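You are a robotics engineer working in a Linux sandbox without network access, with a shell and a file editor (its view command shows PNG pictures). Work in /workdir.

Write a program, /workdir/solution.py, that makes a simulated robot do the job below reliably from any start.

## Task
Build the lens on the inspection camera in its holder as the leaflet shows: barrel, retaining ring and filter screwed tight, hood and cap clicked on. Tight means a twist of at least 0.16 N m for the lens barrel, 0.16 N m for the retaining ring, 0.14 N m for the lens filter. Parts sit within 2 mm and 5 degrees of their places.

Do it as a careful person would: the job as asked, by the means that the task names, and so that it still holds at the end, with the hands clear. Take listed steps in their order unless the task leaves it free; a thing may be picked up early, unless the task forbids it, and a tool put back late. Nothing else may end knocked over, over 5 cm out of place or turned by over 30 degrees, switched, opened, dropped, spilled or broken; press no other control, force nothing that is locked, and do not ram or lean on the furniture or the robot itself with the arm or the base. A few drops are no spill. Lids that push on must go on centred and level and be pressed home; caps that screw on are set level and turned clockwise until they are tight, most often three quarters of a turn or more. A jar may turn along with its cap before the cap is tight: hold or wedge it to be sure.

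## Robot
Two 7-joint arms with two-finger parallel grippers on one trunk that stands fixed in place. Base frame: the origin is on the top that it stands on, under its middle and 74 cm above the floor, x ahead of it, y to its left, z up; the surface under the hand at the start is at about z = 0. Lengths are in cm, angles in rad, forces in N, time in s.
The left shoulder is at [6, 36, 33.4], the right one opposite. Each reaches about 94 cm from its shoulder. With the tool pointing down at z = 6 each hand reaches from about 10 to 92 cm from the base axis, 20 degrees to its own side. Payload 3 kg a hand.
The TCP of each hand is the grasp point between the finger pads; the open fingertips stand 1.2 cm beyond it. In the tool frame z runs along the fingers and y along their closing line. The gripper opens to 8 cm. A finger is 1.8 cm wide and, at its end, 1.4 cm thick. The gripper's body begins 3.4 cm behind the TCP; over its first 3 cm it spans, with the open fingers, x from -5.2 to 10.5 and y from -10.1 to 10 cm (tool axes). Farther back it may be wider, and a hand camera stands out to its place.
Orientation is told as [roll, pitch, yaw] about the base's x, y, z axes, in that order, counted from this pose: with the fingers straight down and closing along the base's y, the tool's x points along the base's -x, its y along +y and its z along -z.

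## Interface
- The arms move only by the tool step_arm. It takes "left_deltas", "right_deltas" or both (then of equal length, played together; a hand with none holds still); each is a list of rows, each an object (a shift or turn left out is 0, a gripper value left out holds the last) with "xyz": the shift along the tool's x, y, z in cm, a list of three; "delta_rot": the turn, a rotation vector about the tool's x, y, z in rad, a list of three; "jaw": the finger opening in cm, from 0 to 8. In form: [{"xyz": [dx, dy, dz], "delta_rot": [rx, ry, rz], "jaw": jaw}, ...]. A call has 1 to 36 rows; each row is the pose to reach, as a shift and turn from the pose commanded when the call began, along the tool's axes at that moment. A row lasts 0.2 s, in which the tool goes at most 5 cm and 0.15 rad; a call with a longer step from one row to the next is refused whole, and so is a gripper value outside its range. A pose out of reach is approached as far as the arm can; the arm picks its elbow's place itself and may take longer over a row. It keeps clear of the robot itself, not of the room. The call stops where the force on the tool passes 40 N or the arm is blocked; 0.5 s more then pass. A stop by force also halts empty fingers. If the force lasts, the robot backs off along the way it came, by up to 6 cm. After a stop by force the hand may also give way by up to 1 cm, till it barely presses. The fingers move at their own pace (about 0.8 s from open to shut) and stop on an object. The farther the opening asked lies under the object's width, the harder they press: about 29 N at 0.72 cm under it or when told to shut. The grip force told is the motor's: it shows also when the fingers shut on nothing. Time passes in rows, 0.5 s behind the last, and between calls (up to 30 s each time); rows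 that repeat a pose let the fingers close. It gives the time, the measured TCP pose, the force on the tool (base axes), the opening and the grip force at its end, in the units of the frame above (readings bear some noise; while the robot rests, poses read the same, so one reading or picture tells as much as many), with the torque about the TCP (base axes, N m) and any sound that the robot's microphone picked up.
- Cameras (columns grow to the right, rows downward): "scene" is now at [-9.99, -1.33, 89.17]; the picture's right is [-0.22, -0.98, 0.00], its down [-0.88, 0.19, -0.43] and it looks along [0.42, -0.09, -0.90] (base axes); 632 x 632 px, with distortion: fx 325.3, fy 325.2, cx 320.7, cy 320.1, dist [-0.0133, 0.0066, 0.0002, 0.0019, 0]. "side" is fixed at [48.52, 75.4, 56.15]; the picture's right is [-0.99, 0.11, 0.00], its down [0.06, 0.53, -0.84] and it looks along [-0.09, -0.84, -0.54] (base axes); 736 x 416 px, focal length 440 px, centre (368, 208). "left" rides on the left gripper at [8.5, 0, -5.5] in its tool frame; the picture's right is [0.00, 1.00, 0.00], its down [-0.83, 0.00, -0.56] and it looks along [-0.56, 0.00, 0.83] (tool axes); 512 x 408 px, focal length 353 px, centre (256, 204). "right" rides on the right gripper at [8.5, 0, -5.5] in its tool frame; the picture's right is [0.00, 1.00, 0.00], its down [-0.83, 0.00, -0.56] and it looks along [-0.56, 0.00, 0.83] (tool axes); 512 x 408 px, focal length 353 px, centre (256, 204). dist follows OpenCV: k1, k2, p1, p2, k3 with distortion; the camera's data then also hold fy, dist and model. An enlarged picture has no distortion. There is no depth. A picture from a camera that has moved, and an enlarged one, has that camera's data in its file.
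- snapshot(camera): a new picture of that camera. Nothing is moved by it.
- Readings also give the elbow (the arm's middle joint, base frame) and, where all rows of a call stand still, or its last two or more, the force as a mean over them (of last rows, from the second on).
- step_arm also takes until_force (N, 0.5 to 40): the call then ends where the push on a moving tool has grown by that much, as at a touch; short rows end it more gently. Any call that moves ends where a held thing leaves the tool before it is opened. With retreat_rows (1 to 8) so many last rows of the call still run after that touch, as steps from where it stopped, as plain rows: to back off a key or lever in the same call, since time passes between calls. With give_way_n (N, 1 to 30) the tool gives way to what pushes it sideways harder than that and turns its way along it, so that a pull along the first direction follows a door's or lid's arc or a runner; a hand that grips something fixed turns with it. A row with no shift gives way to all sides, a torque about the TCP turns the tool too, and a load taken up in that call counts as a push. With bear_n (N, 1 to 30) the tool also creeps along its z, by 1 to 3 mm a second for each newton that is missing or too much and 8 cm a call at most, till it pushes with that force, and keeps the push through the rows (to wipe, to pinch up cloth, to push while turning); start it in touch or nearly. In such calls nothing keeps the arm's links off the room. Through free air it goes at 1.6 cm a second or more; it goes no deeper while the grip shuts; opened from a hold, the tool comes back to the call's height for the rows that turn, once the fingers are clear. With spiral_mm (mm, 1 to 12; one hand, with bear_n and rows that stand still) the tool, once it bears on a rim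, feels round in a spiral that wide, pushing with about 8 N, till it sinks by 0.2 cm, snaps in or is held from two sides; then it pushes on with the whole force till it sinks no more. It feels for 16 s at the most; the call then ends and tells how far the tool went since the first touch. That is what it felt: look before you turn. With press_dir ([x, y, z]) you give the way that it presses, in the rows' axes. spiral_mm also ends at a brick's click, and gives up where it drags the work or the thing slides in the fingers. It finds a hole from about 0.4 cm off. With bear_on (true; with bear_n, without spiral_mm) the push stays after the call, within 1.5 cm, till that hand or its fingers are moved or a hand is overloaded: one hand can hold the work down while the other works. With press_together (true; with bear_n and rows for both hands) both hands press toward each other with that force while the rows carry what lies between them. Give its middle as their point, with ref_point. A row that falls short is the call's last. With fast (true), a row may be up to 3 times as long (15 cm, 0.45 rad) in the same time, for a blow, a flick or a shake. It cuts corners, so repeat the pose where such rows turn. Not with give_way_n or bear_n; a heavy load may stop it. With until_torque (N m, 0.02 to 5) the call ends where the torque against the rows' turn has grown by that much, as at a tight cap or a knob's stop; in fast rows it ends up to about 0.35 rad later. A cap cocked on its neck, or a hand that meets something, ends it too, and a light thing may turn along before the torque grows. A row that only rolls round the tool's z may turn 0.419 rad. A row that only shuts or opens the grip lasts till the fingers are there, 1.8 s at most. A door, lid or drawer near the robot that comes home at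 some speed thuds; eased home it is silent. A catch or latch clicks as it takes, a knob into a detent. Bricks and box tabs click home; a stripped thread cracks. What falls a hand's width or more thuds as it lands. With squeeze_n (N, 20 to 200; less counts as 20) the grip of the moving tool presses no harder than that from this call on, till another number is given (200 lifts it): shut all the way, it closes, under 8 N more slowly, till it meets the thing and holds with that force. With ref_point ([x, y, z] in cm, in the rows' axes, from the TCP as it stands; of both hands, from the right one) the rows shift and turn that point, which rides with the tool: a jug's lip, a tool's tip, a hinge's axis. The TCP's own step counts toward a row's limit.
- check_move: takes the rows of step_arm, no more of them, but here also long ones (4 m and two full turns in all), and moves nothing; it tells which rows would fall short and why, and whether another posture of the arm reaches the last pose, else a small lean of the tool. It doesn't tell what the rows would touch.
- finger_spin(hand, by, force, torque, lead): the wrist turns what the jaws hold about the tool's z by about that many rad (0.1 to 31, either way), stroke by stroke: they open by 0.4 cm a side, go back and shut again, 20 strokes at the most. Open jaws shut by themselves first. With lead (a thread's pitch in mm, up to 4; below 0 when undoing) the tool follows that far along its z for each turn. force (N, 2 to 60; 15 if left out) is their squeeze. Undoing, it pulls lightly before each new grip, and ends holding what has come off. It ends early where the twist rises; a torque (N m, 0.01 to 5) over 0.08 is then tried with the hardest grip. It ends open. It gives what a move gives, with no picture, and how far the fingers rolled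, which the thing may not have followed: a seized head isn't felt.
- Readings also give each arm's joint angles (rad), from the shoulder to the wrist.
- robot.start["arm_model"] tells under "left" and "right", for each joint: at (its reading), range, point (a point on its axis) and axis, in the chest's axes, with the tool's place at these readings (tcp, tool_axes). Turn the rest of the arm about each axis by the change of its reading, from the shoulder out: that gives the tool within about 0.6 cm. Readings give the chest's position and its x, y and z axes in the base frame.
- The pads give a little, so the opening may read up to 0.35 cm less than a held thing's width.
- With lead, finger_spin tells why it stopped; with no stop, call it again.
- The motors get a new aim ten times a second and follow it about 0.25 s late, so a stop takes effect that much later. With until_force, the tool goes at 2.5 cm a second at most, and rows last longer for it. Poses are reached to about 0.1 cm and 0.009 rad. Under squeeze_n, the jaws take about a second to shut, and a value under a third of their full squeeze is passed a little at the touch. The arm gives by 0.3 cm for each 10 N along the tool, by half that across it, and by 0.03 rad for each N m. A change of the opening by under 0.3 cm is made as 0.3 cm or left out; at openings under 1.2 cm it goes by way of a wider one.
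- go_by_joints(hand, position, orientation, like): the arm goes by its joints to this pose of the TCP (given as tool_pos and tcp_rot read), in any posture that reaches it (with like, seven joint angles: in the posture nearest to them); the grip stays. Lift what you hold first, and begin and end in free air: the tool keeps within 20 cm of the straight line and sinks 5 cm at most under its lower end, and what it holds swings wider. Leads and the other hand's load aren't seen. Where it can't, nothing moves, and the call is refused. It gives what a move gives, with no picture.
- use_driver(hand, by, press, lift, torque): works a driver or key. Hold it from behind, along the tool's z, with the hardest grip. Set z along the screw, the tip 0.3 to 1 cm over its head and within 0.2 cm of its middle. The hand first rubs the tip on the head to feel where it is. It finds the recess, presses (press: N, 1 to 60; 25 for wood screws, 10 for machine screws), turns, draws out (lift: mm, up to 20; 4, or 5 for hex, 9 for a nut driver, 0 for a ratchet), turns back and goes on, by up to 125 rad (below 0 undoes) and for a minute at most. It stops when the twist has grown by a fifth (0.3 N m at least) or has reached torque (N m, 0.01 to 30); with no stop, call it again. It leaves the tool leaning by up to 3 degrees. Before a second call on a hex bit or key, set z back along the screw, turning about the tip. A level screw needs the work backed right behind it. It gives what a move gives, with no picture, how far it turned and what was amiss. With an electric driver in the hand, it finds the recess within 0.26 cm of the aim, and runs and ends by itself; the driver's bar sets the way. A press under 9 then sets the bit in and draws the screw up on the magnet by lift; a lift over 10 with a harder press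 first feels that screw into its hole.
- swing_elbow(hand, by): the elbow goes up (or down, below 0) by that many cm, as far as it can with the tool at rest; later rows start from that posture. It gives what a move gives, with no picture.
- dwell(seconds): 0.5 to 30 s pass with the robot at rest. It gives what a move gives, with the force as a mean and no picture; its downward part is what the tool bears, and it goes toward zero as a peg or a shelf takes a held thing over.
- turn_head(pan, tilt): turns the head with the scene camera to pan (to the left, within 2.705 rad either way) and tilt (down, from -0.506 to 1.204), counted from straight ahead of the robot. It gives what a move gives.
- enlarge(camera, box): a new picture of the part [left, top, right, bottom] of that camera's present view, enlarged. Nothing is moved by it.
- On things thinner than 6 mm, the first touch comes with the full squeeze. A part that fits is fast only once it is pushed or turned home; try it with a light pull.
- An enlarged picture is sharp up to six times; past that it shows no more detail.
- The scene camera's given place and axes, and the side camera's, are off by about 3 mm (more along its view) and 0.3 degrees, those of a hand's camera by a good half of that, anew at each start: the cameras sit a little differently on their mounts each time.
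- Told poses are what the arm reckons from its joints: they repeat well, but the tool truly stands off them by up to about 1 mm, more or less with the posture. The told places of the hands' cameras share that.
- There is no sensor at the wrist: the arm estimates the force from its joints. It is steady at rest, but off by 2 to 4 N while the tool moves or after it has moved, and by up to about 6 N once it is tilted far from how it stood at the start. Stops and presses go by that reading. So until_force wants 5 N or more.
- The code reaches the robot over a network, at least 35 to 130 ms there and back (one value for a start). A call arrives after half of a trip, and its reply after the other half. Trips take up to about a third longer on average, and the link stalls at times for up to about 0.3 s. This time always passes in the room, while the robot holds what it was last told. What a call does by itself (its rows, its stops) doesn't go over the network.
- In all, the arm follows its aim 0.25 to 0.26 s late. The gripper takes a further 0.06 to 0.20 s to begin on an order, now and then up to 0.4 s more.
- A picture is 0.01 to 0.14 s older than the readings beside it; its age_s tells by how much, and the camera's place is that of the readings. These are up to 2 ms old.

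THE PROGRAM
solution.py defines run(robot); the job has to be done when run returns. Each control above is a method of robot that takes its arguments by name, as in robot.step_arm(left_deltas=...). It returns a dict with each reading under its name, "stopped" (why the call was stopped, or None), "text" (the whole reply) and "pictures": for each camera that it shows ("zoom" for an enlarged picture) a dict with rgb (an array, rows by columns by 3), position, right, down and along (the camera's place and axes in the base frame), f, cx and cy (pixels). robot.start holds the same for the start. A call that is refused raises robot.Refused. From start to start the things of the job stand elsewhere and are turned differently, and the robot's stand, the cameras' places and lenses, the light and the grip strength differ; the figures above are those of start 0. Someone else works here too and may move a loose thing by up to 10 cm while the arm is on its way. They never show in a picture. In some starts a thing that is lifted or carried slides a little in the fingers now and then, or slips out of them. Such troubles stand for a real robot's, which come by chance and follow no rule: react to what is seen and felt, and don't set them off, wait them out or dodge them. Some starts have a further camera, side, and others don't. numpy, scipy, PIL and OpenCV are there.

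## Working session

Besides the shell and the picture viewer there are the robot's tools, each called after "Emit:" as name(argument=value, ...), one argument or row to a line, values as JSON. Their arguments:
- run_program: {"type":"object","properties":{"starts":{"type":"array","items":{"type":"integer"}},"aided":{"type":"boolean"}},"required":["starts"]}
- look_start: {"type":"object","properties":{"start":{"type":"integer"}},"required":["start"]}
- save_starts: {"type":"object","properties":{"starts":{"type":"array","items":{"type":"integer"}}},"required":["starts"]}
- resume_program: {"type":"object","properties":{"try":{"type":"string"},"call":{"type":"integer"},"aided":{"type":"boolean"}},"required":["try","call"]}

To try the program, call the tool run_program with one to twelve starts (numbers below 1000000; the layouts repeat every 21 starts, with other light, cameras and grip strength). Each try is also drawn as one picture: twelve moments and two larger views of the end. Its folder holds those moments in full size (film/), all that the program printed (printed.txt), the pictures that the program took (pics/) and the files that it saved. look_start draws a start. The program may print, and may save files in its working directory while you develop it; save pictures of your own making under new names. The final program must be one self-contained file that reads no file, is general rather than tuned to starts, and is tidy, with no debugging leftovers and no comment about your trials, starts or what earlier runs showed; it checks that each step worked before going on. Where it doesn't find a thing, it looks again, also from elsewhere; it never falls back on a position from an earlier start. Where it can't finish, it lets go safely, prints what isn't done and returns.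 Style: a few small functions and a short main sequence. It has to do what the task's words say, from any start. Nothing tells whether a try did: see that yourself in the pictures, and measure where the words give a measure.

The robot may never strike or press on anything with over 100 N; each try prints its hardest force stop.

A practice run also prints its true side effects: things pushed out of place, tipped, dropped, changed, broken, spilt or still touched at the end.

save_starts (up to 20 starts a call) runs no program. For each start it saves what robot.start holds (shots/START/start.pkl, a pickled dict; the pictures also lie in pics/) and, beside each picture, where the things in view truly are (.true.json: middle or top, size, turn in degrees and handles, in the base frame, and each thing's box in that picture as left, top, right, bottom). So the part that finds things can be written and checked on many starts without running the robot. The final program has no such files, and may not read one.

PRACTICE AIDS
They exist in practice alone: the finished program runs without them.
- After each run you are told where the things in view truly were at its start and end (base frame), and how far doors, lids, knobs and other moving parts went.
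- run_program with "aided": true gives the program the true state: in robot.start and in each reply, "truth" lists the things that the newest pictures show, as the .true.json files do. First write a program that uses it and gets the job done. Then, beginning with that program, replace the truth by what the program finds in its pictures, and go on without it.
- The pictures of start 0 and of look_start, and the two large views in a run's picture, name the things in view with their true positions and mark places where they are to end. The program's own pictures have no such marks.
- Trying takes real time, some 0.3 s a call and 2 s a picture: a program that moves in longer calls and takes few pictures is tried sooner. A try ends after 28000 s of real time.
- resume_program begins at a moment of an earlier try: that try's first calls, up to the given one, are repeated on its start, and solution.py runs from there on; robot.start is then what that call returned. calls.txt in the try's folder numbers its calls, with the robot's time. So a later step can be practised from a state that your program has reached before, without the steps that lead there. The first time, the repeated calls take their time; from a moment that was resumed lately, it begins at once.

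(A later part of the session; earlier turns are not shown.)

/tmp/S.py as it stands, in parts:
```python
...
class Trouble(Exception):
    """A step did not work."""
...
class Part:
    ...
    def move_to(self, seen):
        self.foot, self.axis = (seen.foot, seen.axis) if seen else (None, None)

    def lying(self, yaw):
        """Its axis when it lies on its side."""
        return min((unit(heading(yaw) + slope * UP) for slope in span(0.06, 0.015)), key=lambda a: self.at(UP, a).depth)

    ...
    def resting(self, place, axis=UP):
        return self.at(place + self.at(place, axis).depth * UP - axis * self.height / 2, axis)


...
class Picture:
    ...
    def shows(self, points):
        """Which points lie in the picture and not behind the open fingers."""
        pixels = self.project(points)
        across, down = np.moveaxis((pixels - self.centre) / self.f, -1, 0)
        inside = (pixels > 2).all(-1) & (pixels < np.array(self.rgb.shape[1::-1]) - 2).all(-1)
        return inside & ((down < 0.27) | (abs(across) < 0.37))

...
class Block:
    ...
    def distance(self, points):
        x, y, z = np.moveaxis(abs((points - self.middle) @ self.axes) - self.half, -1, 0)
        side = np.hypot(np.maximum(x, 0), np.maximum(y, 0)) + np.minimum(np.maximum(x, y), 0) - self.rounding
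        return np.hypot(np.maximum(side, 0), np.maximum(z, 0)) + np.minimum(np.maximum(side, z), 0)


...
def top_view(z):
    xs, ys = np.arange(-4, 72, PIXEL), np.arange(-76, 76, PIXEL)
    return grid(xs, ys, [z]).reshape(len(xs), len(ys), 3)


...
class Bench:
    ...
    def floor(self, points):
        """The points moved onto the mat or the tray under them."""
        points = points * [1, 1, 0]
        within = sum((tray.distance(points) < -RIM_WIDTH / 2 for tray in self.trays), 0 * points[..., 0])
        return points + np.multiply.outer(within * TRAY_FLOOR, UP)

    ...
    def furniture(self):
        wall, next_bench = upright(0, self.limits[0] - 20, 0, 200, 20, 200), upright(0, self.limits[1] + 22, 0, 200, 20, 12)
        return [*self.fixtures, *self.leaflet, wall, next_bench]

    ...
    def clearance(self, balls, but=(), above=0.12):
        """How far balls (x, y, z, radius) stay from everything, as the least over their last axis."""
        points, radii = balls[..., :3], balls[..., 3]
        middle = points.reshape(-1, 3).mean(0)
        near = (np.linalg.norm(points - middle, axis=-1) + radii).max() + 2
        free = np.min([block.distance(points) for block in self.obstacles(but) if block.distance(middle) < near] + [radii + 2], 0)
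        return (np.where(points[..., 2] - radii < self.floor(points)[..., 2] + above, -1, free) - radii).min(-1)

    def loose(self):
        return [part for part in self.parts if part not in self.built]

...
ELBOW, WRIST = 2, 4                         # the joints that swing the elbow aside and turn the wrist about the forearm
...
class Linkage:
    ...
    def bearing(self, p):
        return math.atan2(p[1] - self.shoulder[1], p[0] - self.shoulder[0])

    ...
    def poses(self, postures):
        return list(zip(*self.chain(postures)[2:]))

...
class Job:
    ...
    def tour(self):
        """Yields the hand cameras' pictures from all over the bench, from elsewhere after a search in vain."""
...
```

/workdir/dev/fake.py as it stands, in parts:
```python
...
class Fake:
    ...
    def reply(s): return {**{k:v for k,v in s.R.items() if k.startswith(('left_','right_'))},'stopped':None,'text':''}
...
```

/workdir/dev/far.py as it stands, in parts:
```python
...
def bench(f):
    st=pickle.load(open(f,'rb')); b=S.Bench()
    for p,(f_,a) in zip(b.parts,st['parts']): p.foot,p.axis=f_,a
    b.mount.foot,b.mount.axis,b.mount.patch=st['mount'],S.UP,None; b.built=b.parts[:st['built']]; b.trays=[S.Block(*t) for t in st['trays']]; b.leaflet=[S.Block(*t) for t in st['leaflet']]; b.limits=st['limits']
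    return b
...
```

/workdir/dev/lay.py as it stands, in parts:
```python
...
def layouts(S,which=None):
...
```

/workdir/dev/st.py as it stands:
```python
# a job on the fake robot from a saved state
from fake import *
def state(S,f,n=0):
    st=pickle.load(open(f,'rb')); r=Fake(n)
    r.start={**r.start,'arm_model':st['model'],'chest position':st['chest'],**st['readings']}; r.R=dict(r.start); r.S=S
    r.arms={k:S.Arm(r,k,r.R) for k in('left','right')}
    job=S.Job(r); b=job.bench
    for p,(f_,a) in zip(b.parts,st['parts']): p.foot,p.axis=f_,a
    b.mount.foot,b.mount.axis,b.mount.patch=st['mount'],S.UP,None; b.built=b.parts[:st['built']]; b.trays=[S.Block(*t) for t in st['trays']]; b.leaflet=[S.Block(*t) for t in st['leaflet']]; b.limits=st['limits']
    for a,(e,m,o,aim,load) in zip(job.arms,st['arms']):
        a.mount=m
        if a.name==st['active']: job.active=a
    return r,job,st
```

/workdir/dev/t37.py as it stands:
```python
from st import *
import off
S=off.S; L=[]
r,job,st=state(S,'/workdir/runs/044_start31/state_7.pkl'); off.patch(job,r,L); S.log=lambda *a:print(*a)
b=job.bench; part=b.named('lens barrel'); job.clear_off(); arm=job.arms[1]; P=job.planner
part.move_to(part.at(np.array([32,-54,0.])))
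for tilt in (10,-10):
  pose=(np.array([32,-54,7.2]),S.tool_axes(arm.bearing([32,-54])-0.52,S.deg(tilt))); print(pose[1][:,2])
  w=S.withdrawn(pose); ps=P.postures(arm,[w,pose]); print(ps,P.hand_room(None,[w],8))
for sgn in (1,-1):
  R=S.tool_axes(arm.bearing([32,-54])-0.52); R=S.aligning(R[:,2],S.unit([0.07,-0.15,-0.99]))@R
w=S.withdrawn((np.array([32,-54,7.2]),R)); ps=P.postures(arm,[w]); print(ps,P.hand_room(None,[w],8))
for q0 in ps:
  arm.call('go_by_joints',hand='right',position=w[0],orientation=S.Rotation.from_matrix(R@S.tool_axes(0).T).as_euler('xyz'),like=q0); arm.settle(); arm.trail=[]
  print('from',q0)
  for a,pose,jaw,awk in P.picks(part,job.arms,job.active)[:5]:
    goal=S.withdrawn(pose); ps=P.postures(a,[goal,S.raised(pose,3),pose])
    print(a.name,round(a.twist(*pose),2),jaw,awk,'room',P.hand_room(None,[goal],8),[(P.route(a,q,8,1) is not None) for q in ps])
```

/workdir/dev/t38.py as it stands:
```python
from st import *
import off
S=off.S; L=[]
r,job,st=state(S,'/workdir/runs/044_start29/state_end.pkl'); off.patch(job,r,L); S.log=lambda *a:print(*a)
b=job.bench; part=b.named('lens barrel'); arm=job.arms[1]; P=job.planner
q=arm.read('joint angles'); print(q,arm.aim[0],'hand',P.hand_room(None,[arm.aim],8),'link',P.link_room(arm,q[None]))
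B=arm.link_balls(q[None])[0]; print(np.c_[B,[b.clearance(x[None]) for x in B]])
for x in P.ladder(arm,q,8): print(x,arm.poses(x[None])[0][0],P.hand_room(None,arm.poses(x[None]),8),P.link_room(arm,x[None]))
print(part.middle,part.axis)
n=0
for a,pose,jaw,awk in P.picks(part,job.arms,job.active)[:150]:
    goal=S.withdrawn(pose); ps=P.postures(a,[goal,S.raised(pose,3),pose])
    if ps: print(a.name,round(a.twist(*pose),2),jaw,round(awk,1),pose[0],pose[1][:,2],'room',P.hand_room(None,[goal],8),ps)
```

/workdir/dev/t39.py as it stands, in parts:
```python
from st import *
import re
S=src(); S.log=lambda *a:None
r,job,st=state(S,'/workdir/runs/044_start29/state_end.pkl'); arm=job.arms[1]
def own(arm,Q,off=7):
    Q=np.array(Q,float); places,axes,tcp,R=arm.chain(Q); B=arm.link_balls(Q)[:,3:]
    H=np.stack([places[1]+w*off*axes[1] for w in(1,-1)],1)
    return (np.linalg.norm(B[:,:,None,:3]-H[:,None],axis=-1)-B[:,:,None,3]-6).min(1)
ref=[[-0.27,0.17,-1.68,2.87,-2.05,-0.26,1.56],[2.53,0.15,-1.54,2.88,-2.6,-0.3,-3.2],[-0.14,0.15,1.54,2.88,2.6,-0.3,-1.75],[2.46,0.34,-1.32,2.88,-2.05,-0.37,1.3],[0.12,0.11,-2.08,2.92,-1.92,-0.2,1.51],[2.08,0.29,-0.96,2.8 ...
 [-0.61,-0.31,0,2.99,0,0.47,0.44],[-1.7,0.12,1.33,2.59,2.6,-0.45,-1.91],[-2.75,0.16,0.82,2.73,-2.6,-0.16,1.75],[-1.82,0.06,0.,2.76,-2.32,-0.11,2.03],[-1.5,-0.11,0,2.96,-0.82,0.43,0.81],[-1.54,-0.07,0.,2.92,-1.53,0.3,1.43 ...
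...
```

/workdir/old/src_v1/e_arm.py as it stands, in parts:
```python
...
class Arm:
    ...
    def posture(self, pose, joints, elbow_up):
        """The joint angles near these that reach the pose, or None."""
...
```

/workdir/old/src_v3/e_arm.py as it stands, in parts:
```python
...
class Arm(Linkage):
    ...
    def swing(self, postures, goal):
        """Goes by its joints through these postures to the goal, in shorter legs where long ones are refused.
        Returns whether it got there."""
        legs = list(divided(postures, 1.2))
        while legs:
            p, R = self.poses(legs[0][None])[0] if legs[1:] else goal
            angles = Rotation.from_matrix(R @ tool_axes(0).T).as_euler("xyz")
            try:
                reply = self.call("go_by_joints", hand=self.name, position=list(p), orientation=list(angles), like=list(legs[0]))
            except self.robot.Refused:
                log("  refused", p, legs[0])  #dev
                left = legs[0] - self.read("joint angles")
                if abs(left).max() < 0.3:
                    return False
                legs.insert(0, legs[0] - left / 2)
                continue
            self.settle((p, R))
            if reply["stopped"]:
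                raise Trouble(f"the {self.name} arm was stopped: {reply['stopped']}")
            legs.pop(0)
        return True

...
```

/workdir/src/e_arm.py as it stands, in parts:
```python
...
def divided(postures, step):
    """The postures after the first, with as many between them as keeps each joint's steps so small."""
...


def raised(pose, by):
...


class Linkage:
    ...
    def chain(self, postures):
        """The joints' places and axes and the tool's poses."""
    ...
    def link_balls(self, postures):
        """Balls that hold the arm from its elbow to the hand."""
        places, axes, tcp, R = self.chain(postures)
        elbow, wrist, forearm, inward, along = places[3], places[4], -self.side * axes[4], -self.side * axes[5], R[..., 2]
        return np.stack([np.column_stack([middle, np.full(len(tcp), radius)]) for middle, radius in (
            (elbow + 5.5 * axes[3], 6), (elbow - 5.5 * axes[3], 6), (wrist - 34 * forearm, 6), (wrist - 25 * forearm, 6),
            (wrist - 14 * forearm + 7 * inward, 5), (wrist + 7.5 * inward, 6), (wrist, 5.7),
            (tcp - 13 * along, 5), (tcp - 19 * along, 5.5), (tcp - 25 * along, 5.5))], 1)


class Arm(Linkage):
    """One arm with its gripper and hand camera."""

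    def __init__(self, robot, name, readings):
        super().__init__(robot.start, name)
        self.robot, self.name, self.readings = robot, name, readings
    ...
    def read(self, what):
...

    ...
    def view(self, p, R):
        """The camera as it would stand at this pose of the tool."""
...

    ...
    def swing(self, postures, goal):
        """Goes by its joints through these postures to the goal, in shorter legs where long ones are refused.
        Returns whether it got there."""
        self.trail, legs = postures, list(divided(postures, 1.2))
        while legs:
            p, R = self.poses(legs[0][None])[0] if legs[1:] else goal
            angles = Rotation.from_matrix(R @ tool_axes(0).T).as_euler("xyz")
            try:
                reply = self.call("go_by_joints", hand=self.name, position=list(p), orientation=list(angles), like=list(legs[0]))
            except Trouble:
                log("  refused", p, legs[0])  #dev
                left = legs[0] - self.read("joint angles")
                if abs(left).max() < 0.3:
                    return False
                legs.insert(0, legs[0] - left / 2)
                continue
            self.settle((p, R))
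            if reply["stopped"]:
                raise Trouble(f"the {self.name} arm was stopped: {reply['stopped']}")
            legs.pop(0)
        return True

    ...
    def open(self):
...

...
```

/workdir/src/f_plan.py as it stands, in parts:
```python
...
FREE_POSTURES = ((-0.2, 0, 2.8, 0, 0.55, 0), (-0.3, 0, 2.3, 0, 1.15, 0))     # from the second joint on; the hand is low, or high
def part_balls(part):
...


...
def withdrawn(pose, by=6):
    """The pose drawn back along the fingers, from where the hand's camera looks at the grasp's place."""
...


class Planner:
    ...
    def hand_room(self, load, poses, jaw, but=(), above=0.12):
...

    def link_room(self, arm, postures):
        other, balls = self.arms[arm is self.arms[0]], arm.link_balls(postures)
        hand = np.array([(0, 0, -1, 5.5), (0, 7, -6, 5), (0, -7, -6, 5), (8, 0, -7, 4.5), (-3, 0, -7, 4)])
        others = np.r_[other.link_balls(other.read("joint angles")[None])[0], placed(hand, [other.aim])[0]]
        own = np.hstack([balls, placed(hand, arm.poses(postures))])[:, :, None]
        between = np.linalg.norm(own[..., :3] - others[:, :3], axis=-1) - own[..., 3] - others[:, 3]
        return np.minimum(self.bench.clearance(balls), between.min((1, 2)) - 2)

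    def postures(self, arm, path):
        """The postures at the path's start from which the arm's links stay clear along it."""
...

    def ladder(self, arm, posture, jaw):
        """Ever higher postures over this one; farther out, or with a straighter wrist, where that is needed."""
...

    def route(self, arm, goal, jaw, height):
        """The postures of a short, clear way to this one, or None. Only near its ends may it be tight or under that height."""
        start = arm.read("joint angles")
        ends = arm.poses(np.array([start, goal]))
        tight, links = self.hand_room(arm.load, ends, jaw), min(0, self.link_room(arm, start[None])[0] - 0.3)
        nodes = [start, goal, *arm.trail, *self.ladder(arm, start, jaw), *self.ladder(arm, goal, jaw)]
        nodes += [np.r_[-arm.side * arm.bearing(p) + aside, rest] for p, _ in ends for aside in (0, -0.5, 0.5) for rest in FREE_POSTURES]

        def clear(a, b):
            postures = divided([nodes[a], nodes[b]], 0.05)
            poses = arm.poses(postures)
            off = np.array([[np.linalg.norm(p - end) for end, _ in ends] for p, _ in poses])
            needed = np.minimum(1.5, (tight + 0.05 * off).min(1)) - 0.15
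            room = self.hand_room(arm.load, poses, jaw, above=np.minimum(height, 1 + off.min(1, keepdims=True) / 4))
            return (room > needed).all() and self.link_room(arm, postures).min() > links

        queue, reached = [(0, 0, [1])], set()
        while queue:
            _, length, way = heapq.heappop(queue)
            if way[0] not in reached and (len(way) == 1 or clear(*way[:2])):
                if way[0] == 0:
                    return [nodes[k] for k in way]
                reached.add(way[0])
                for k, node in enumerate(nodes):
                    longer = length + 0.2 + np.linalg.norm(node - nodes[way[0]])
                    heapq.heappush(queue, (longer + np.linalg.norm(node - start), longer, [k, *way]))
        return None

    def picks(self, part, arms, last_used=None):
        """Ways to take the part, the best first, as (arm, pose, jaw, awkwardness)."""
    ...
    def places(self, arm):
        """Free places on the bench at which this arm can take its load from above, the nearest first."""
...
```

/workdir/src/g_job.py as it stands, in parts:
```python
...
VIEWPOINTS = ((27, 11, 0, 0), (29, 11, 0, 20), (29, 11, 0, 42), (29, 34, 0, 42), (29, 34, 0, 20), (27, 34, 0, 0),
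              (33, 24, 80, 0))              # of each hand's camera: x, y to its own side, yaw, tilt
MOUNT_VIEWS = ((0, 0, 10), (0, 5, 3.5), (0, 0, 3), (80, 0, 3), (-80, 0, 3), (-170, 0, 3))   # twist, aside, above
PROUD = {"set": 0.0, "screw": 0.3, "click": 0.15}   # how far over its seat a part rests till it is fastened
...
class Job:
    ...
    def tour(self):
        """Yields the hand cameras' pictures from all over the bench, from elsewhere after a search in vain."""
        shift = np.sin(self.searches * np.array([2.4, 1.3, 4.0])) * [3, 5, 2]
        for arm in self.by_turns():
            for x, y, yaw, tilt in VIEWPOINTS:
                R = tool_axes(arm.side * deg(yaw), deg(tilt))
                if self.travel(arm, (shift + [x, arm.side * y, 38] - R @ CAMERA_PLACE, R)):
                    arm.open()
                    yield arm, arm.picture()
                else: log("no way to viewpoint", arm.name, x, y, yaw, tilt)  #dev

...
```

```bash
cd /workdir; cp -r src old/src_v7; cd dev; python3 t39.py 2>&1 | tail -20; python3 t37.py 2>&1 | tail -20; python3 t38.py 2>&1 | tail -30
```

```text
[0.   0.   1.5  2.99 0.   0.5  0.  ] [17.95  4.38]
right
[-0.27  0.17 -1.68  2.87 -2.05 -0.26  1.56] [14.36  2.66]
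[ 2.53  0.15 -1.54  2.88 -2.6  -0.3  -3.2 ] [14.28  0.75]
[-0.14  0.15  1.54  2.88  2.6  -0.3  -1.75] [ 0.75 14.29]
[ 2.46  0.34 -1.32  2.88 -2.05 -0.37  1.3 ] [14.32  2.01]
[ 0.12  0.11 -2.08  2.92 -1.92 -0.2   1.51] [11.89  2.33]
[ 2.08  0.29 -0.96  2.88 -2.05 -0.26  1.27] [13.93  2.8 ]
[-0.37 -0.15 -1.62  2.91 -2.    0.03  1.51] [13.28  1.16]
[ 1.46  0.07 -0.89  2.68 -1.81 -0.16  1.3 ] [17.52  7.44]
[ 2.15  0.06 -1.1   2.87 -1.95 -0.08 -0.17] [13.96  2.36]
[-0.61 -0.31  0.    2.99  0.    0.47  0.44] [10.79 12.14]
[-1.7   0.12  1.33  2.59  2.6  -0.45 -1.91] [10.38 23.01]
[-2.75  0.16  0.82  2.73 -2.6  -0.16  1.75] [ 6.15 17.72]
[-1.82  0.06  0.    2.76 -2.32 -0.11  2.03] [11.61 11.74]
[-1.5  -0.11  0.    2.96 -0.82  0.43  0.81] [ 6.87 10.28]
[-1.54 -0.07  0.    2.92 -1.53  0.3   1.43] [7.18 7.4 ]
[0.  0.  1.5 2.8 0.  0.5 0. ] [10.29 23.03]
[ 0.   0.  -1.5  2.8  0.   0.5  0. ] [22.82 10.29]
[0.   0.   1.5  2.99 0.   0.5  0.  ] [ 4.37 17.94]
[-0.07  0.16 -0.98]
[] [-0.59]
[ 0.07 -0.16 -0.98]
[array([-1.72,  0.11,  1.35,  2.6 ,  2.6 , -0.44, -1.91])] [2.]
[array([-1.7 ,  0.12,  1.33,  2.59,  2.6 , -0.45, -1.91])] [2.]
from [-1.7   0.12  1.33  2.59  2.6  -0.45 -1.91]
right 0.44 6.18 0.0 room [1.08] [False, False, False]
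right 0.62 6.18 0.0 room [2.] [False, False, False]
right 0.79 6.18 0.0 room [2.] [False, False, False]
right 0.97 6.18 0.0 room [2.] [False, False]
right 1.14 6.18 0.0 room [2.] [False, False]
[-0.27  0.17 -1.68  2.87 -2.05 -0.26  1.56] [  4.54 -62.85  10.12] hand [2.] link [2.]
[[ 13.08 -47.07  63.82   6.     2.  ]
 [  2.99 -43.08  65.63   6.     2.  ]
 [  4.37 -53.48  62.88   6.     2.  ]
 [  2.11 -55.35  54.37   6.     2.  ]
 [ -1.68 -50.8   42.75   5.     2.  ]
 [ -5.27 -53.21  29.42   6.     2.  ]
 [ -4.16 -60.51  30.73   5.7    2.  ]
 [  4.55 -60.58  22.93   5.     2.  ]
 [  4.54 -59.53  28.83   5.5    2.  ]
 [  4.53 -58.48  34.74   5.5    2.  ]]
[-0.03  0.37 -1.91  2.86 -2.05 -0.47  1.62] [  4.57 -62.86  13.13] [2.] [2.]
[  6.59 -67.83   2.24] [-0.47  0.88 -0.04]
right -0.5 6.18 2.9 [  5.61 -65.98   2.15] [ 0.12 -0.23 -0.97] room [2.] [array([-2.75,  0.16,  0.82,  2.73, -2.6 , -0.16,  1.75])]
right -0.5 5.48 2.9 [  5.61 -65.98   2.15] [ 0.12 -0.23 -0.97] room [2.] [array([-2.75,  0.16,  0.82,  2.73, -2.6 , -0.16,  1.75])]
right -0.07 6.18 6.7 [  5.61 -65.98   2.15] [ 0.01 -0.26 -0.97] room [2.] [array([-0.37, -0.15, -1.62,  2.91, -2.  ,  0.03,  1.51])]
right -0.04 6.18 7.2 [  6.59 -67.83   2.24] [ 0.01 -0.26 -0.97] room [2.] [array([-1.82,  0.06,  0.  ,  2.76, -2.32, -0.11,  2.03])]
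right -0.07 5.48 6.7 [  5.61 -65.98   2.15] [ 0.01 -0.26 -0.97] room [2.] [array([-0.37, -0.15, -1.62,  2.91, -2.  ,  0.03,  1.51])]
right -0.48 5.48 6.7 [  5.73 -65.91   2.59] [-0.27 -0.14 -0.95] room [1.99] [array([-0.01,  0.73, -1.53,  2.74, -2.  , -0.49,  1.7 ])]
right -0.04 5.48 7.2 [  6.59 -67.83   2.24] [ 0.01 -0.26 -0.97] room [2.] [array([-1.82,  0.06,  0.  ,  2.76, -2.32, -0.11,  2.03])]
right -0.05 5.48 8.5 [  5.75 -65.97   2.59] [-0.31 -0.01 -0.95] room [1.87] [array([-1.5 , -0.11,  0.  ,  2.96, -0.82,  0.43,  0.81]), array([-1.5 , -0.11,  0.  ,  2.96, -0.82,  0.43,  0.81])]
right -0.09 8 8.5 [  4.55 -66.02   2.98] [-0.31 -0.01 -0.95] room [1.83] [array([-1.54, -0.13,  0.  ,  2.97, -0.83,  0.43,  0.77]), array([-1.54, -0.13,  0.  ,  2.97, -0.83,  0.43,  0.77])]
right 0.01 5.48 8.9 [  7.48 -69.11   2.75] [-0.29 -0.27 -0.92] room [1.76] [array([-1.54, -0.07,  0.  ,  2.92, -1.53,  0.3 ,  1.43]), array([-0.94,  0.22,  0.  ,  2.79,  1.75, -0.41, -1.22]), array([-1.54, -0.07,  0.  ,  2.92, -1.53,  0.3 ,  1.43])]
right -0.03 8 8.9 [  6.28 -69.16   3.13] [-0.29 -0.27 -0.92] room [1.71] [array([-1.59, -0.09,  0.  ,  2.93, -1.54,  0.29,  1.4 ]), array([-0.97,  0.19,  0.  ,  2.81,  1.73, -0.41, -1.24]), array([-1.59, -0.09,  0.  ,  2.93, -1.54,  0.29,  1.39])]
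```

```bash
cd /workdir; grep -n -v '^  \[' runs/044_start29/log.txt | tail -70 | cut -c1-260
```

```text
52:  gap 3.26 27.3
55:  lowered [-0.04 -0.08  0.02] [-0.3 -2.   8.8] gap 3.26
57:STATE 3 call 297 clock 315.3
58:take aperture stop left twist 0.06 z [ 0.  0. -1.] jaw 4.8 awkward 0.0 [34.62 34.27  1.8 ]
61:  down [-0.    0.02 -0.  ]
62:  gap 3.33 27.0
63:  refused [51.2   9.73 15.53] [ 0.36  0.2   0.32  2.48  1.13 -0.04 -1.04]
66:  lowered [ 0.    0.03 -0.01] [-2.6 -1.7  4.4] gap 3.33
68:STATE 4 call 327 clock 351.4
69:take third lens cell left twist -0.5 z [ 0.  0. -1.] jaw 4.8 awkward 0.0 [ 9.29 13.81  1.8 ]
72:  down [-0.02 -0.01  0.02]
73:  gap 3.31 26.8
74:  refused [ 9.39 14.03  7.4 ] [ 2.46  0.34 -1.32  2.88 -2.05 -0.37  1.3 ]
75:  refused [ 9.38 14.68  5.34] [ 2.08  0.29 -0.96  2.88 -2.05 -0.26  1.27]
76:  refused [ 9.38 14.68  5.34] [ 2.08  0.29 -0.96  2.88 -2.05 -0.26  1.27]
77:  refused [ 9.39 14.03  7.4 ] [ 2.46  0.34 -1.32  2.88 -2.05 -0.37  1.3 ]
78:  refused [ 9.42 14.7   5.72] [ 2.16  0.3  -1.04  2.87 -2.07 -0.29  1.31]
79:  refused [ 9.39 14.03  7.4 ] [ 2.46  0.34 -1.32  2.88 -2.05 -0.37  1.3 ]
80:  refused [ 9.42 14.7   5.72] [ 2.16  0.3  -1.04  2.87 -2.07 -0.29  1.31]
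81:  refused [48.74 19.48 18.63] [ 0.77 -0.07 -0.38  2.62 -1.05  0.47  0.66]
84:   ! 360 step_arm stopped in row 6 (left hand): touch
85:  lowered [0.01 0.04 0.03] [-1.5 -1.8  3.1] gap 3.3
87:STATE 5 call 363 clock 408.1
88:take long spacer left twist 0.06 z [ 0.  0. -1.] jaw 4.8 awkward 0.0 [36.18 15.94  2.6 ]
91:  down [-0.02 -0.09 -0.01]
92:  gap 3.3 27.3
95:   ! 388 step_arm stopped in row 6 (left hand): touch
96:  lowered [ 0.05 -0.03  0.03] [-1.1 -2.8  4.1] gap 3.3
98:STATE 6 call 391 clock 438.5
99:take front lens cell right twist 1.21 z [ 0.  0. -1.] jaw 4.8 awkward 0.0 [24.4  12.79  2.6 ]
102:  down [-0.   -0.08 -0.03]
103:  gap 3.26 26.8
106:   ! 417 step_arm stopped in row 6 (right hand): touch
107:  lowered [0.   0.03 0.04] [1.5 1.  1.6] gap 3.26
109:STATE 7 call 420 clock 471.7
110:take lens barrel right twist -2.55 z [ 0.    0.26 -0.97] jaw 6.18 awkward 6.9 [ 14.8  -49.19   2.31]
113:  down [-0.01 -0.03  0.04]
114:  gap 4.03 26.5
116:   ! 442 go_by_joints stopped (right hand): the held thing left the tool; the commanded pose is now the measured one
117:TROUBLE 442 Trouble('the right arm was stopped: stopped (right hand): the held thing left the tool; the commanded pose is now the measured one')
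118:located 29 ['lens barrel'] []
122:TROUBLE 534 Trouble('the lens barrel did not go home')
123:located 25 ['lens barrel'] []
127:TROUBLE 617 Trouble('the lens barrel did not go home')
128:located 31 [] [('lens barrel', array([  6.59, -67.83,   2.24]), array([-0.47,  0.88, -0.04]), np.float64(0.49))]
129:  refused [  5.52 -64.43   9.44] [-0.37 -0.15 -1.62  2.91 -2.    0.03  1.51]
130:  refused [  5.4  -63.1    9.45] [-0.04  0.02 -1.93  2.92 -1.95 -0.12  1.51]
131:  refused [  5.29 -63.47  10.59] [ 0.12  0.11 -2.08  2.92 -1.92 -0.2   1.51]
132:  refused [  5.52 -64.43   9.44] [-0.37 -0.15 -1.62  2.91 -2.    0.03  1.51]
133:  refused [  5.4  -63.1    9.45] [-0.04  0.02 -1.93  2.92 -1.95 -0.12  1.51]
134:  refused [  5.29 -63.47  10.59] [ 0.12  0.11 -2.08  2.92 -1.92 -0.2   1.51]
135:   ! 714 go_by_joints stopped (right hand): the arm was blocked (arm near the robot's body); the commanded pose is now the measured one
136:TROUBLE 714 Trouble("the right arm was stopped: stopped (right hand): the arm was blocked (arm near the robot's body); the commanded pose is now the measured one")
137:   ! 718 go_by_joints stopped (right hand): the arm was blocked (arm near the robot's body); the commanded pose is now the measured one
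138:TROUBLE 718 Trouble("the right arm was stopped: stopped (right hand): the arm was blocked (arm near the robot's body); the commanded pose is now the measured one")
139:   ! 722 go_by_joints stopped (right hand): the arm was blocked (arm near the robot's body); the commanded pose is now the measured one
140:TROUBLE 722 Trouble("the right arm was stopped: stopped (right hand): the arm was blocked (arm near the robot's body); the commanded pose is now the measured one")
141:   ! 726 go_by_joints stopped (right hand): the arm was blocked (arm near the robot's body); the commanded pose is now the measured one
142:TROUBLE 726 Trouble("the right arm was stopped: stopped (right hand): the arm was blocked (arm near the robot's body); the commanded pose is now the measured one")
143:   ! 730 go_by_joints stopped (right hand): the arm was blocked (arm near the robot's body); the commanded pose is now the measured one
144:TROUBLE 730 Trouble("the right arm was stopped: stopped (right hand): the arm was blocked (arm near the robot's body); the commanded pose is now the measured one")
145:STATE end call 730 clock 1019.4
146:TROUBLE 731 Trouble('the right arm has no way out')
147:TROUBLE 732 Trouble('the right arm has no way out')
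148:TROUBLE 733 Trouble('the right arm has no way out')
149:TROUBLE 734 Trouble('the right arm has no way out')
150:TROUBLE 735 Trouble('the right arm has no way out')
151:TROUBLE 736 Trouble('the right arm has no way out')
152:TROUBLE 737 Trouble('the right arm has no way out')
153:TROUBLE 738 Trouble('the right arm has no way out')
```

```bash
cd /workdir; python3 - <<'E'
import re
p='src/e_arm.py'; s=open(p).read()
s=s.replace('''            (tcp - 13 * along, 5), (tcp - 19 * along, 5.5), (tcp - 25 * along, 5.5))], 1)
''','''            (tcp - 13 * along, 5), (tcp - 19 * along, 5.5), (tcp - 25 * along, 5.5))], 1)

    def own_room(self, postures):
        """How far the wrist and the hand stay from the arm's own shoulder."""
        (places, axes, *_), balls = self.chain(postures), self.link_balls(postures)[:, 3:]
        return np.min([np.linalg.norm(balls[..., :3] - (places[1] + aside * axes[1])[:, None], axis=-1) - balls[..., 3]
                       for aside in (7, -7)], (0, 2)) - 9.7
''')
open(p,'w').write(s)
p='src/f_plan.py'; s=open(p).read()
s=s.replace('''        return np.minimum(self.bench.clearance(balls), between.min((1, 2)) - 2)
''','''        return np.min([self.bench.clearance(balls), between.min((1, 2)) - 2, arm.own_room(postures)], 0)
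''')
open(p,'w').write(s)
E
cd dev; cat > t40.py <<'E'
# route success between random task postures
from lay import *
S=src(); S.log=lambda *a:None
import itertools
def cases(job,rng,count):
    b=job.bench; P=job.planner; out=[]
    while len(out)<count:
        part=b.parts[rng.choice([7,7,7,0,10,13])]; keep=(part.foot,part.axis)
        place=np.array([rng.uniform(3,62),rng.uniform(b.limits[0]+2,b.limits[1]-2),0]); 
        if rng.random()<0.4: place[1]=b.limits[0]+rng.uniform(3,14)
        axis=part.lying(rng.uniform(0,6.28)) if rng.random()<(0.7 if part.tall else 0.3) else S.UP
        new=part.resting(b.floor(place),axis)
        if b.clearance((S.part_balls(new)+[0,0,.3,0])[None],[part],0)[0]<0.1: continue
        part.move_to(new); found=None
        for arm,pose,jaw,awk in P.picks(part,job.arms)[:150]:
            ps=P.hand_room(None,[S.withdrawn(pose)],8)[0]>0 and P.postures(arm,[S.withdrawn(pose),S.raised(pose,3),pose])
            if ps: found=(arm,ps,pose); break
        yield part,found
        out.append(1); part.foot,part.axis=keep
if __name__=='__main__':
  tot=[0,0,0,0]; T=0
  for n,r,job in layouts(S,[int(v) for v in sys.argv[1:]]):
    rng=np.random.default_rng(n); P=job.planner
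    for part,found in cases(job,rng,14):
        if not found: tot[3]+=1; print(n,'unreachable',part.name,part.middle,part.axis); continue
        arm,ps,pose=found
        for q in ps:
            t0=time.time(); ok=any(P.route(arm,q,8,h) is not None for h in (5,1)); T+=time.time()-t0
            tot[0]+=1; tot[1]+=not ok
            if not ok: print(n,'no route',arm.name,part.middle,q,flush=True)
  print('routes',tot[0],'failed',tot[1],'unreachable',tot[3],'time',T)
E
(python3 t40.py 0 1 2 3 4 5 6 7 8 9 10 > /tmp/a.txt 2>&1 & python3 t40.py 11 12 13 14 15 16 17 18 19 20 > /tmp/b.txt 2>&1; wait); cat /tmp/a.txt /tmp/b.txt
```

```text
1 unreachable lens hood [ 22.45 -45.41   2.7 ] [-0.82  0.57  0.06]
1 unreachable focus ring [  7.55 -48.94   1.8 ] [0. 0. 1.]
2 unreachable rear lens cell [ 14.36 -48.49   1.7 ] [ 0.83 -0.55  0.  ]
3 unreachable rear lens cell [ 17.39 -46.41   1.7 ] [-0.97 -0.22  0.  ]
4 unreachable lens hood [24.81 50.33  2.7 ] [-0.77 -0.63  0.06]
4 unreachable rear lens cell [  8.2  -54.41   0.7 ] [0. 0. 1.]
5 no route right [ 32.7  -46.08   1.8 ] [-0.06  0.12  0.    2.66  2.62 -0.33 -1.49]
5 no route right [ 32.7  -46.08   1.8 ] [-0.12  0.12  0.06  2.67  2.6  -0.33 -1.47]
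5 unreachable rear lens cell [ 59.36 -16.9    1.7 ] [0.96 0.29 0.  ]
6 unreachable rear lens cell [ 22.47 -49.83   0.7 ] [0. 0. 1.]
6 unreachable lens hood [ 17.74 -46.17   2.7 ] [0.97 0.25 0.06]
7 unreachable lens hood [ 14.35 -55.84   2.7 ] [ 0.48 -0.88  0.06]
7 unreachable rear lens cell [ 11.86 -49.13   0.7 ] [0. 0. 1.]
7 unreachable focus ring [10.25 50.13  1.8 ] [0. 0. 1.]
9 unreachable focus ring [  6.84 -49.5    1.8 ] [0. 0. 1.]
9 no route right [ 35.84 -41.8    1.8 ] [-0.43  0.11  0.46  2.66  2.6  -0.27 -2.08]
9 unreachable focus ring [ 18.65 -47.86   1.8 ] [0. 0. 1.]
9 unreachable focus ring [  7.73 -48.58   2.41] [-0.98 -0.2   0.  ]
10 unreachable focus ring [ 15.25 -54.26   2.41] [-0.38 -0.93  0.  ]
10 unreachable rear lens cell [ 60.22 -56.79   0.7 ] [0. 0. 1.]
10 unreachable rear lens cell [  6.82 -57.85   0.7 ] [0. 0. 1.]
10 unreachable lens hood [  4.55 -50.09   2.7 ] [0.99 0.09 0.06]
routes 327 failed 3 unreachable 19 time 48.34571290016174
11 unreachable lens barrel [ 10.6  -59.24   4.1 ] [0. 0. 1.]
12 unreachable rear lens cell [ 58.86 -45.55   1.7 ] [-0.48 -0.88  0.  ]
12 no route left [16.11 58.31  1.8 ] [-2.19  0.22  1.21  2.71  2.6  -0.41 -2.41]
13 unreachable lens barrel [ 12.57 -12.37   4.1 ] [0. 0. 1.]
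14 no route left [ 6.75 13.36  1.3 ] [ 2.66  0.2  -1.3   2.76 -2.6  -0.37  1.91]
14 unreachable lens hood [37.28 53.67  2.7 ] [ 0.78 -0.62  0.06]
14 unreachable focus ring [  8.51 -54.26   1.8 ] [0. 0. 1.]
14 unreachable lens barrel [ 11.94 -56.61   4.1 ] [0. 0. 1.]
16 unreachable focus ring [45.71  7.53  2.41] [0.48 0.88 0.  ]
17 no route right [ 12.5  -62.79   1.8 ] [ 0.56  0.95 -0.63  2.62  2.6  -0.44 -3.47]
17 no route right [ 12.5  -62.79   1.8 ] [ 0.85  1.25 -1.1   2.62 -2.6  -0.44  1.55]
17 unreachable lens hood [ 11.76 -64.67   1.3 ] [0. 0. 1.]
17 no route right [  5.34 -57.69   0.7 ] [-2.64  0.08  0.6   2.85 -2.6  -0.25  1.1 ]
18 unreachable lens hood [  3.44 -51.27   1.3 ] [0. 0. 1.]
18 no route right [ 45.97 -53.3    1.3 ] [-0.11  0.44  0.    2.2   2.48 -0.5  -1.28]
18 unreachable focus ring [ 47.36 -51.6    2.41] [ 0.93 -0.36  0.  ]
18 unreachable rear lens cell [  4.17 -54.97   1.7 ] [0.87 0.5  0.  ]
18 unreachable lens hood [  6.3  -50.89   1.3 ] [0. 0. 1.]
18 unreachable rear lens cell [  9.75 -53.47   0.7 ] [0. 0. 1.]
19 unreachable lens barrel [  5.18 -53.96   4.1 ] [0. 0. 1.]
19 unreachable rear lens cell [ 13.83 -54.23   1.7 ] [ 0.24 -0.97  0.  ]
19 no route right [ 32.62 -45.15   1.7 ] [-1.02  0.29  0.83  2.58  2.6  -0.42 -2.69]
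19 no route right [ 27.13 -47.88   4.1 ] [ 0.24 -0.2  -0.46  2.85  2.6  -0.39 -1.99]
20 unreachable lens hood [  7.1  -58.83   1.3 ] [0. 0. 1.]
20 unreachable lens hood [ 33.77 -62.67   2.7 ] [-0.69  0.72  0.06]
20 unreachable focus ring [ 57.62 -62.81   1.8 ] [0. 0. 1.]
20 unreachable lens hood [ 44.68 -63.65   2.7 ] [0.6  0.8  0.06]
20 unreachable focus ring [  7.89 -62.15   1.8 ] [0. 0. 1.]
routes 285 failed 8 unreachable 20 time 54.10464644432068
```

```bash
cd /workdir; python3 - <<'E'
p='src/f_plan.py'; s=open(p).read()
old=s[s.index("        nodes = [start, goal, *arm.trail"):s.index("        def clear(a, b):")]
new='''        nodes = [start, goal, *arm.trail, *self.detours(arm, start, jaw), *self.detours(arm, goal, jaw)]

'''
s=s.replace(old,new)
s=s.replace('''    def route(self, arm, goal, jaw, height):''','''    def detours(self, arm, posture, jaw):
        """Postures by which the arm may leave this one: upward, swung aside, and with the hand in free air."""
        rungs, first = self.ladder(arm, posture, jaw), -arm.side * arm.bearing(arm.poses(posture[None])[0][0])
        free = [np.r_[first + aside, rest] for aside in (0, -0.5, 0.5) for rest in FREE_POSTURES]
        swung = [np.r_[rung[0] + aside, rung[1:]] for rung in rungs[-1:] for aside in (-0.6, 0.6)]
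        turned = [np.r_[q[:WRIST], posture[WRIST], 0, posture[-1]] for q in free[::2] if abs(posture[WRIST]) > 1]
        return [*rungs, *free, *swung, *turned]

    def route(self, arm, goal, jaw, height):''')
open(p,'w').write(s)
E
cd dev; (python3 t40.py 5 9 12 14 > /tmp/a.txt 2>&1 & python3 t40.py 17 18 19 > /tmp/b.txt 2>&1; wait); cat /tmp/a.txt /tmp/b.txt | grep -v ' unreachable [a-z]'; python3 t37.py
```

```text
routes 107 failed 0 unreachable 8 time 18.026068210601807
17 no route right [ 12.5  -62.79   1.8 ] [ 0.85  1.25 -1.1   2.62 -2.6  -0.44  1.55]
17 no route right [  5.34 -57.69   0.7 ] [-2.64  0.08  0.6   2.85 -2.6  -0.25  1.1 ]
routes 81 failed 2 unreachable 8 time 17.101553678512573
[-0.07  0.16 -0.98]
[] [-0.59]
[ 0.07 -0.16 -0.98]
[array([-1.72,  0.11,  1.35,  2.6 ,  2.6 , -0.44, -1.91])] [2.]
[array([-1.7 ,  0.12,  1.33,  2.59,  2.6 , -0.45, -1.91])] [2.]
from [-1.7   0.12  1.33  2.59  2.6  -0.45 -1.91]
right 0.44 6.18 0.0 room [1.08] [True, True, True]
right 0.62 6.18 0.0 room [2.] [True, True, True]
right 0.79 6.18 0.0 room [2.] [True, True, True]
right 0.97 6.18 0.0 room [2.] [True, True]
right 1.14 6.18 0.0 room [2.] [True, True]
```

```bash
cd /workdir; python3 - <<'E'
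p='src/e_arm.py'; s=open(p).read()
s=s.replace('''        self.trail, legs = postures, list(divided(postures, 1.2))
''','''        legs = list(divided(postures, 1.2))
''')
s=s.replace('''            if reply["stopped"]:
                raise Trouble(f"the {self.name} arm was stopped: {reply['stopped']}")
            legs.pop(0)
''','''            if "robot's body" in (reply["stopped"] or ""):
                return False
            if reply["stopped"]:
                raise Trouble(f"the {self.name} arm was stopped: {reply['stopped']}")
            self.trail = [*self.trail[-7:], legs.pop(0)]
''')
open(p,'w').write(s)
E
cd dev; cat > t41.py <<'E'
from lay import *
S=src(); S.log=lambda *a:print(*a)
import cv2
ims=[]
for n,r,job in layouts(S,[8,3]):
  for searches in (0,1,2):
    job.searches=searches
    S.Arm.picture=lambda s,*a: S.replace(s.view(*s.pose()),rgb=np.zeros((408,512,3),np.uint8))
    pts=S.top_view(1.5); cov=np.zeros(pts.shape[:2])
    for arm,pic in job.tour():
        seen=cv2.erode(pic.shows(pts).astype(np.uint8),np.ones((35,35)))
        cov+=seen
    im=np.dstack([np.minimum(cov,3)*70]*3).astype(np.uint8)
    b=job.bench; d=np.min([k.distance(pts) for k in b.furniture()],0); im[d<0]=(0,0,200)
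    im[(pts[...,1]>b.limits[1])]//=2
    ims.append(im[::-1,::-1]); print(b.limits)
cv2.imwrite('/workdir/out/cov.png',np.hstack([np.vstack(ims[:3]),np.vstack(ims[3:])]))
E
python3 t41.py
```

```text
[-53.15  65.65]
[-53.15  65.65]
[-53.15  65.65]
[-72.65  46.15]
[-72.65  46.15]
[-72.65  46.15]
```

View /workdir/out/cov.png

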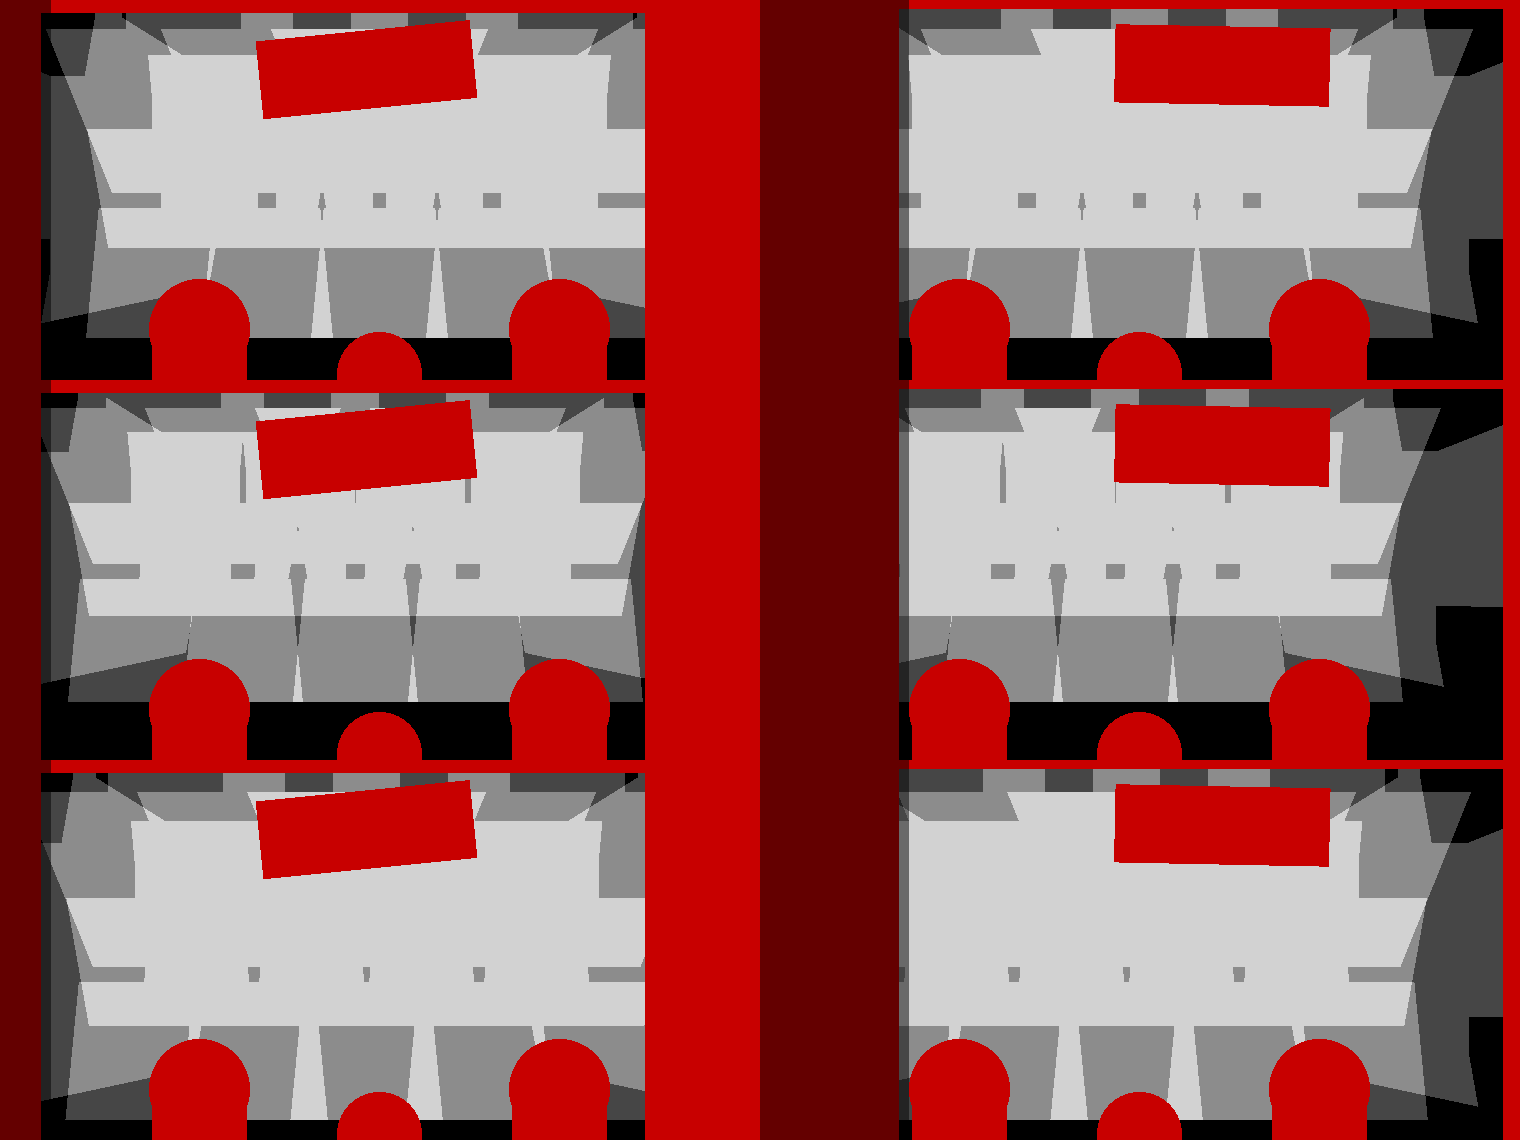

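```bash
cd /workdir; python3 - <<'E'
p='src/g_job.py'; s=open(p).read()
s=s.replace('''MOUNT_VIEWS =''','''OUTSKIRTS = ((40, 46, 45, 10), (22, 50, 90, 0), (20, 50, 0, -10), (20, 14, 0, -12))     # to which a part may roll
MOUNT_VIEWS =''')
s=s.replace('''            for x, y, yaw, tilt in VIEWPOINTS:
''','''            for x, y, yaw, tilt in VIEWPOINTS + OUTSKIRTS * any(part.astray for part in self.bench.loose()):
''')
open(p,'w').write(s)
E
cd dev; sed -i 's/job.searches=searches/job.searches=searches; job.bench.parts[0].astray=True/' t41.py; python3 t41.py
```

```text
no way to viewpoint right 40 46 45 10
no way to viewpoint right 22 50 90 0
no way to viewpoint right 20 50 0 -10
no way to viewpoint right 20 14 0 -12
[-53.15  65.65]
no way to viewpoint right 40 46 45 10
no way to viewpoint right 22 50 90 0
no way to viewpoint right 20 50 0 -10
no way to viewpoint right 20 14 0 -12
[-53.15  65.65]
no way to viewpoint right 40 46 45 10
no way to viewpoint right 22 50 90 0
no way to viewpoint right 20 50 0 -10
no way to viewpoint right 20 14 0 -12
[-53.15  65.65]
[-72.65  46.15]
[-72.65  46.15]
[-72.65  46.15]
```

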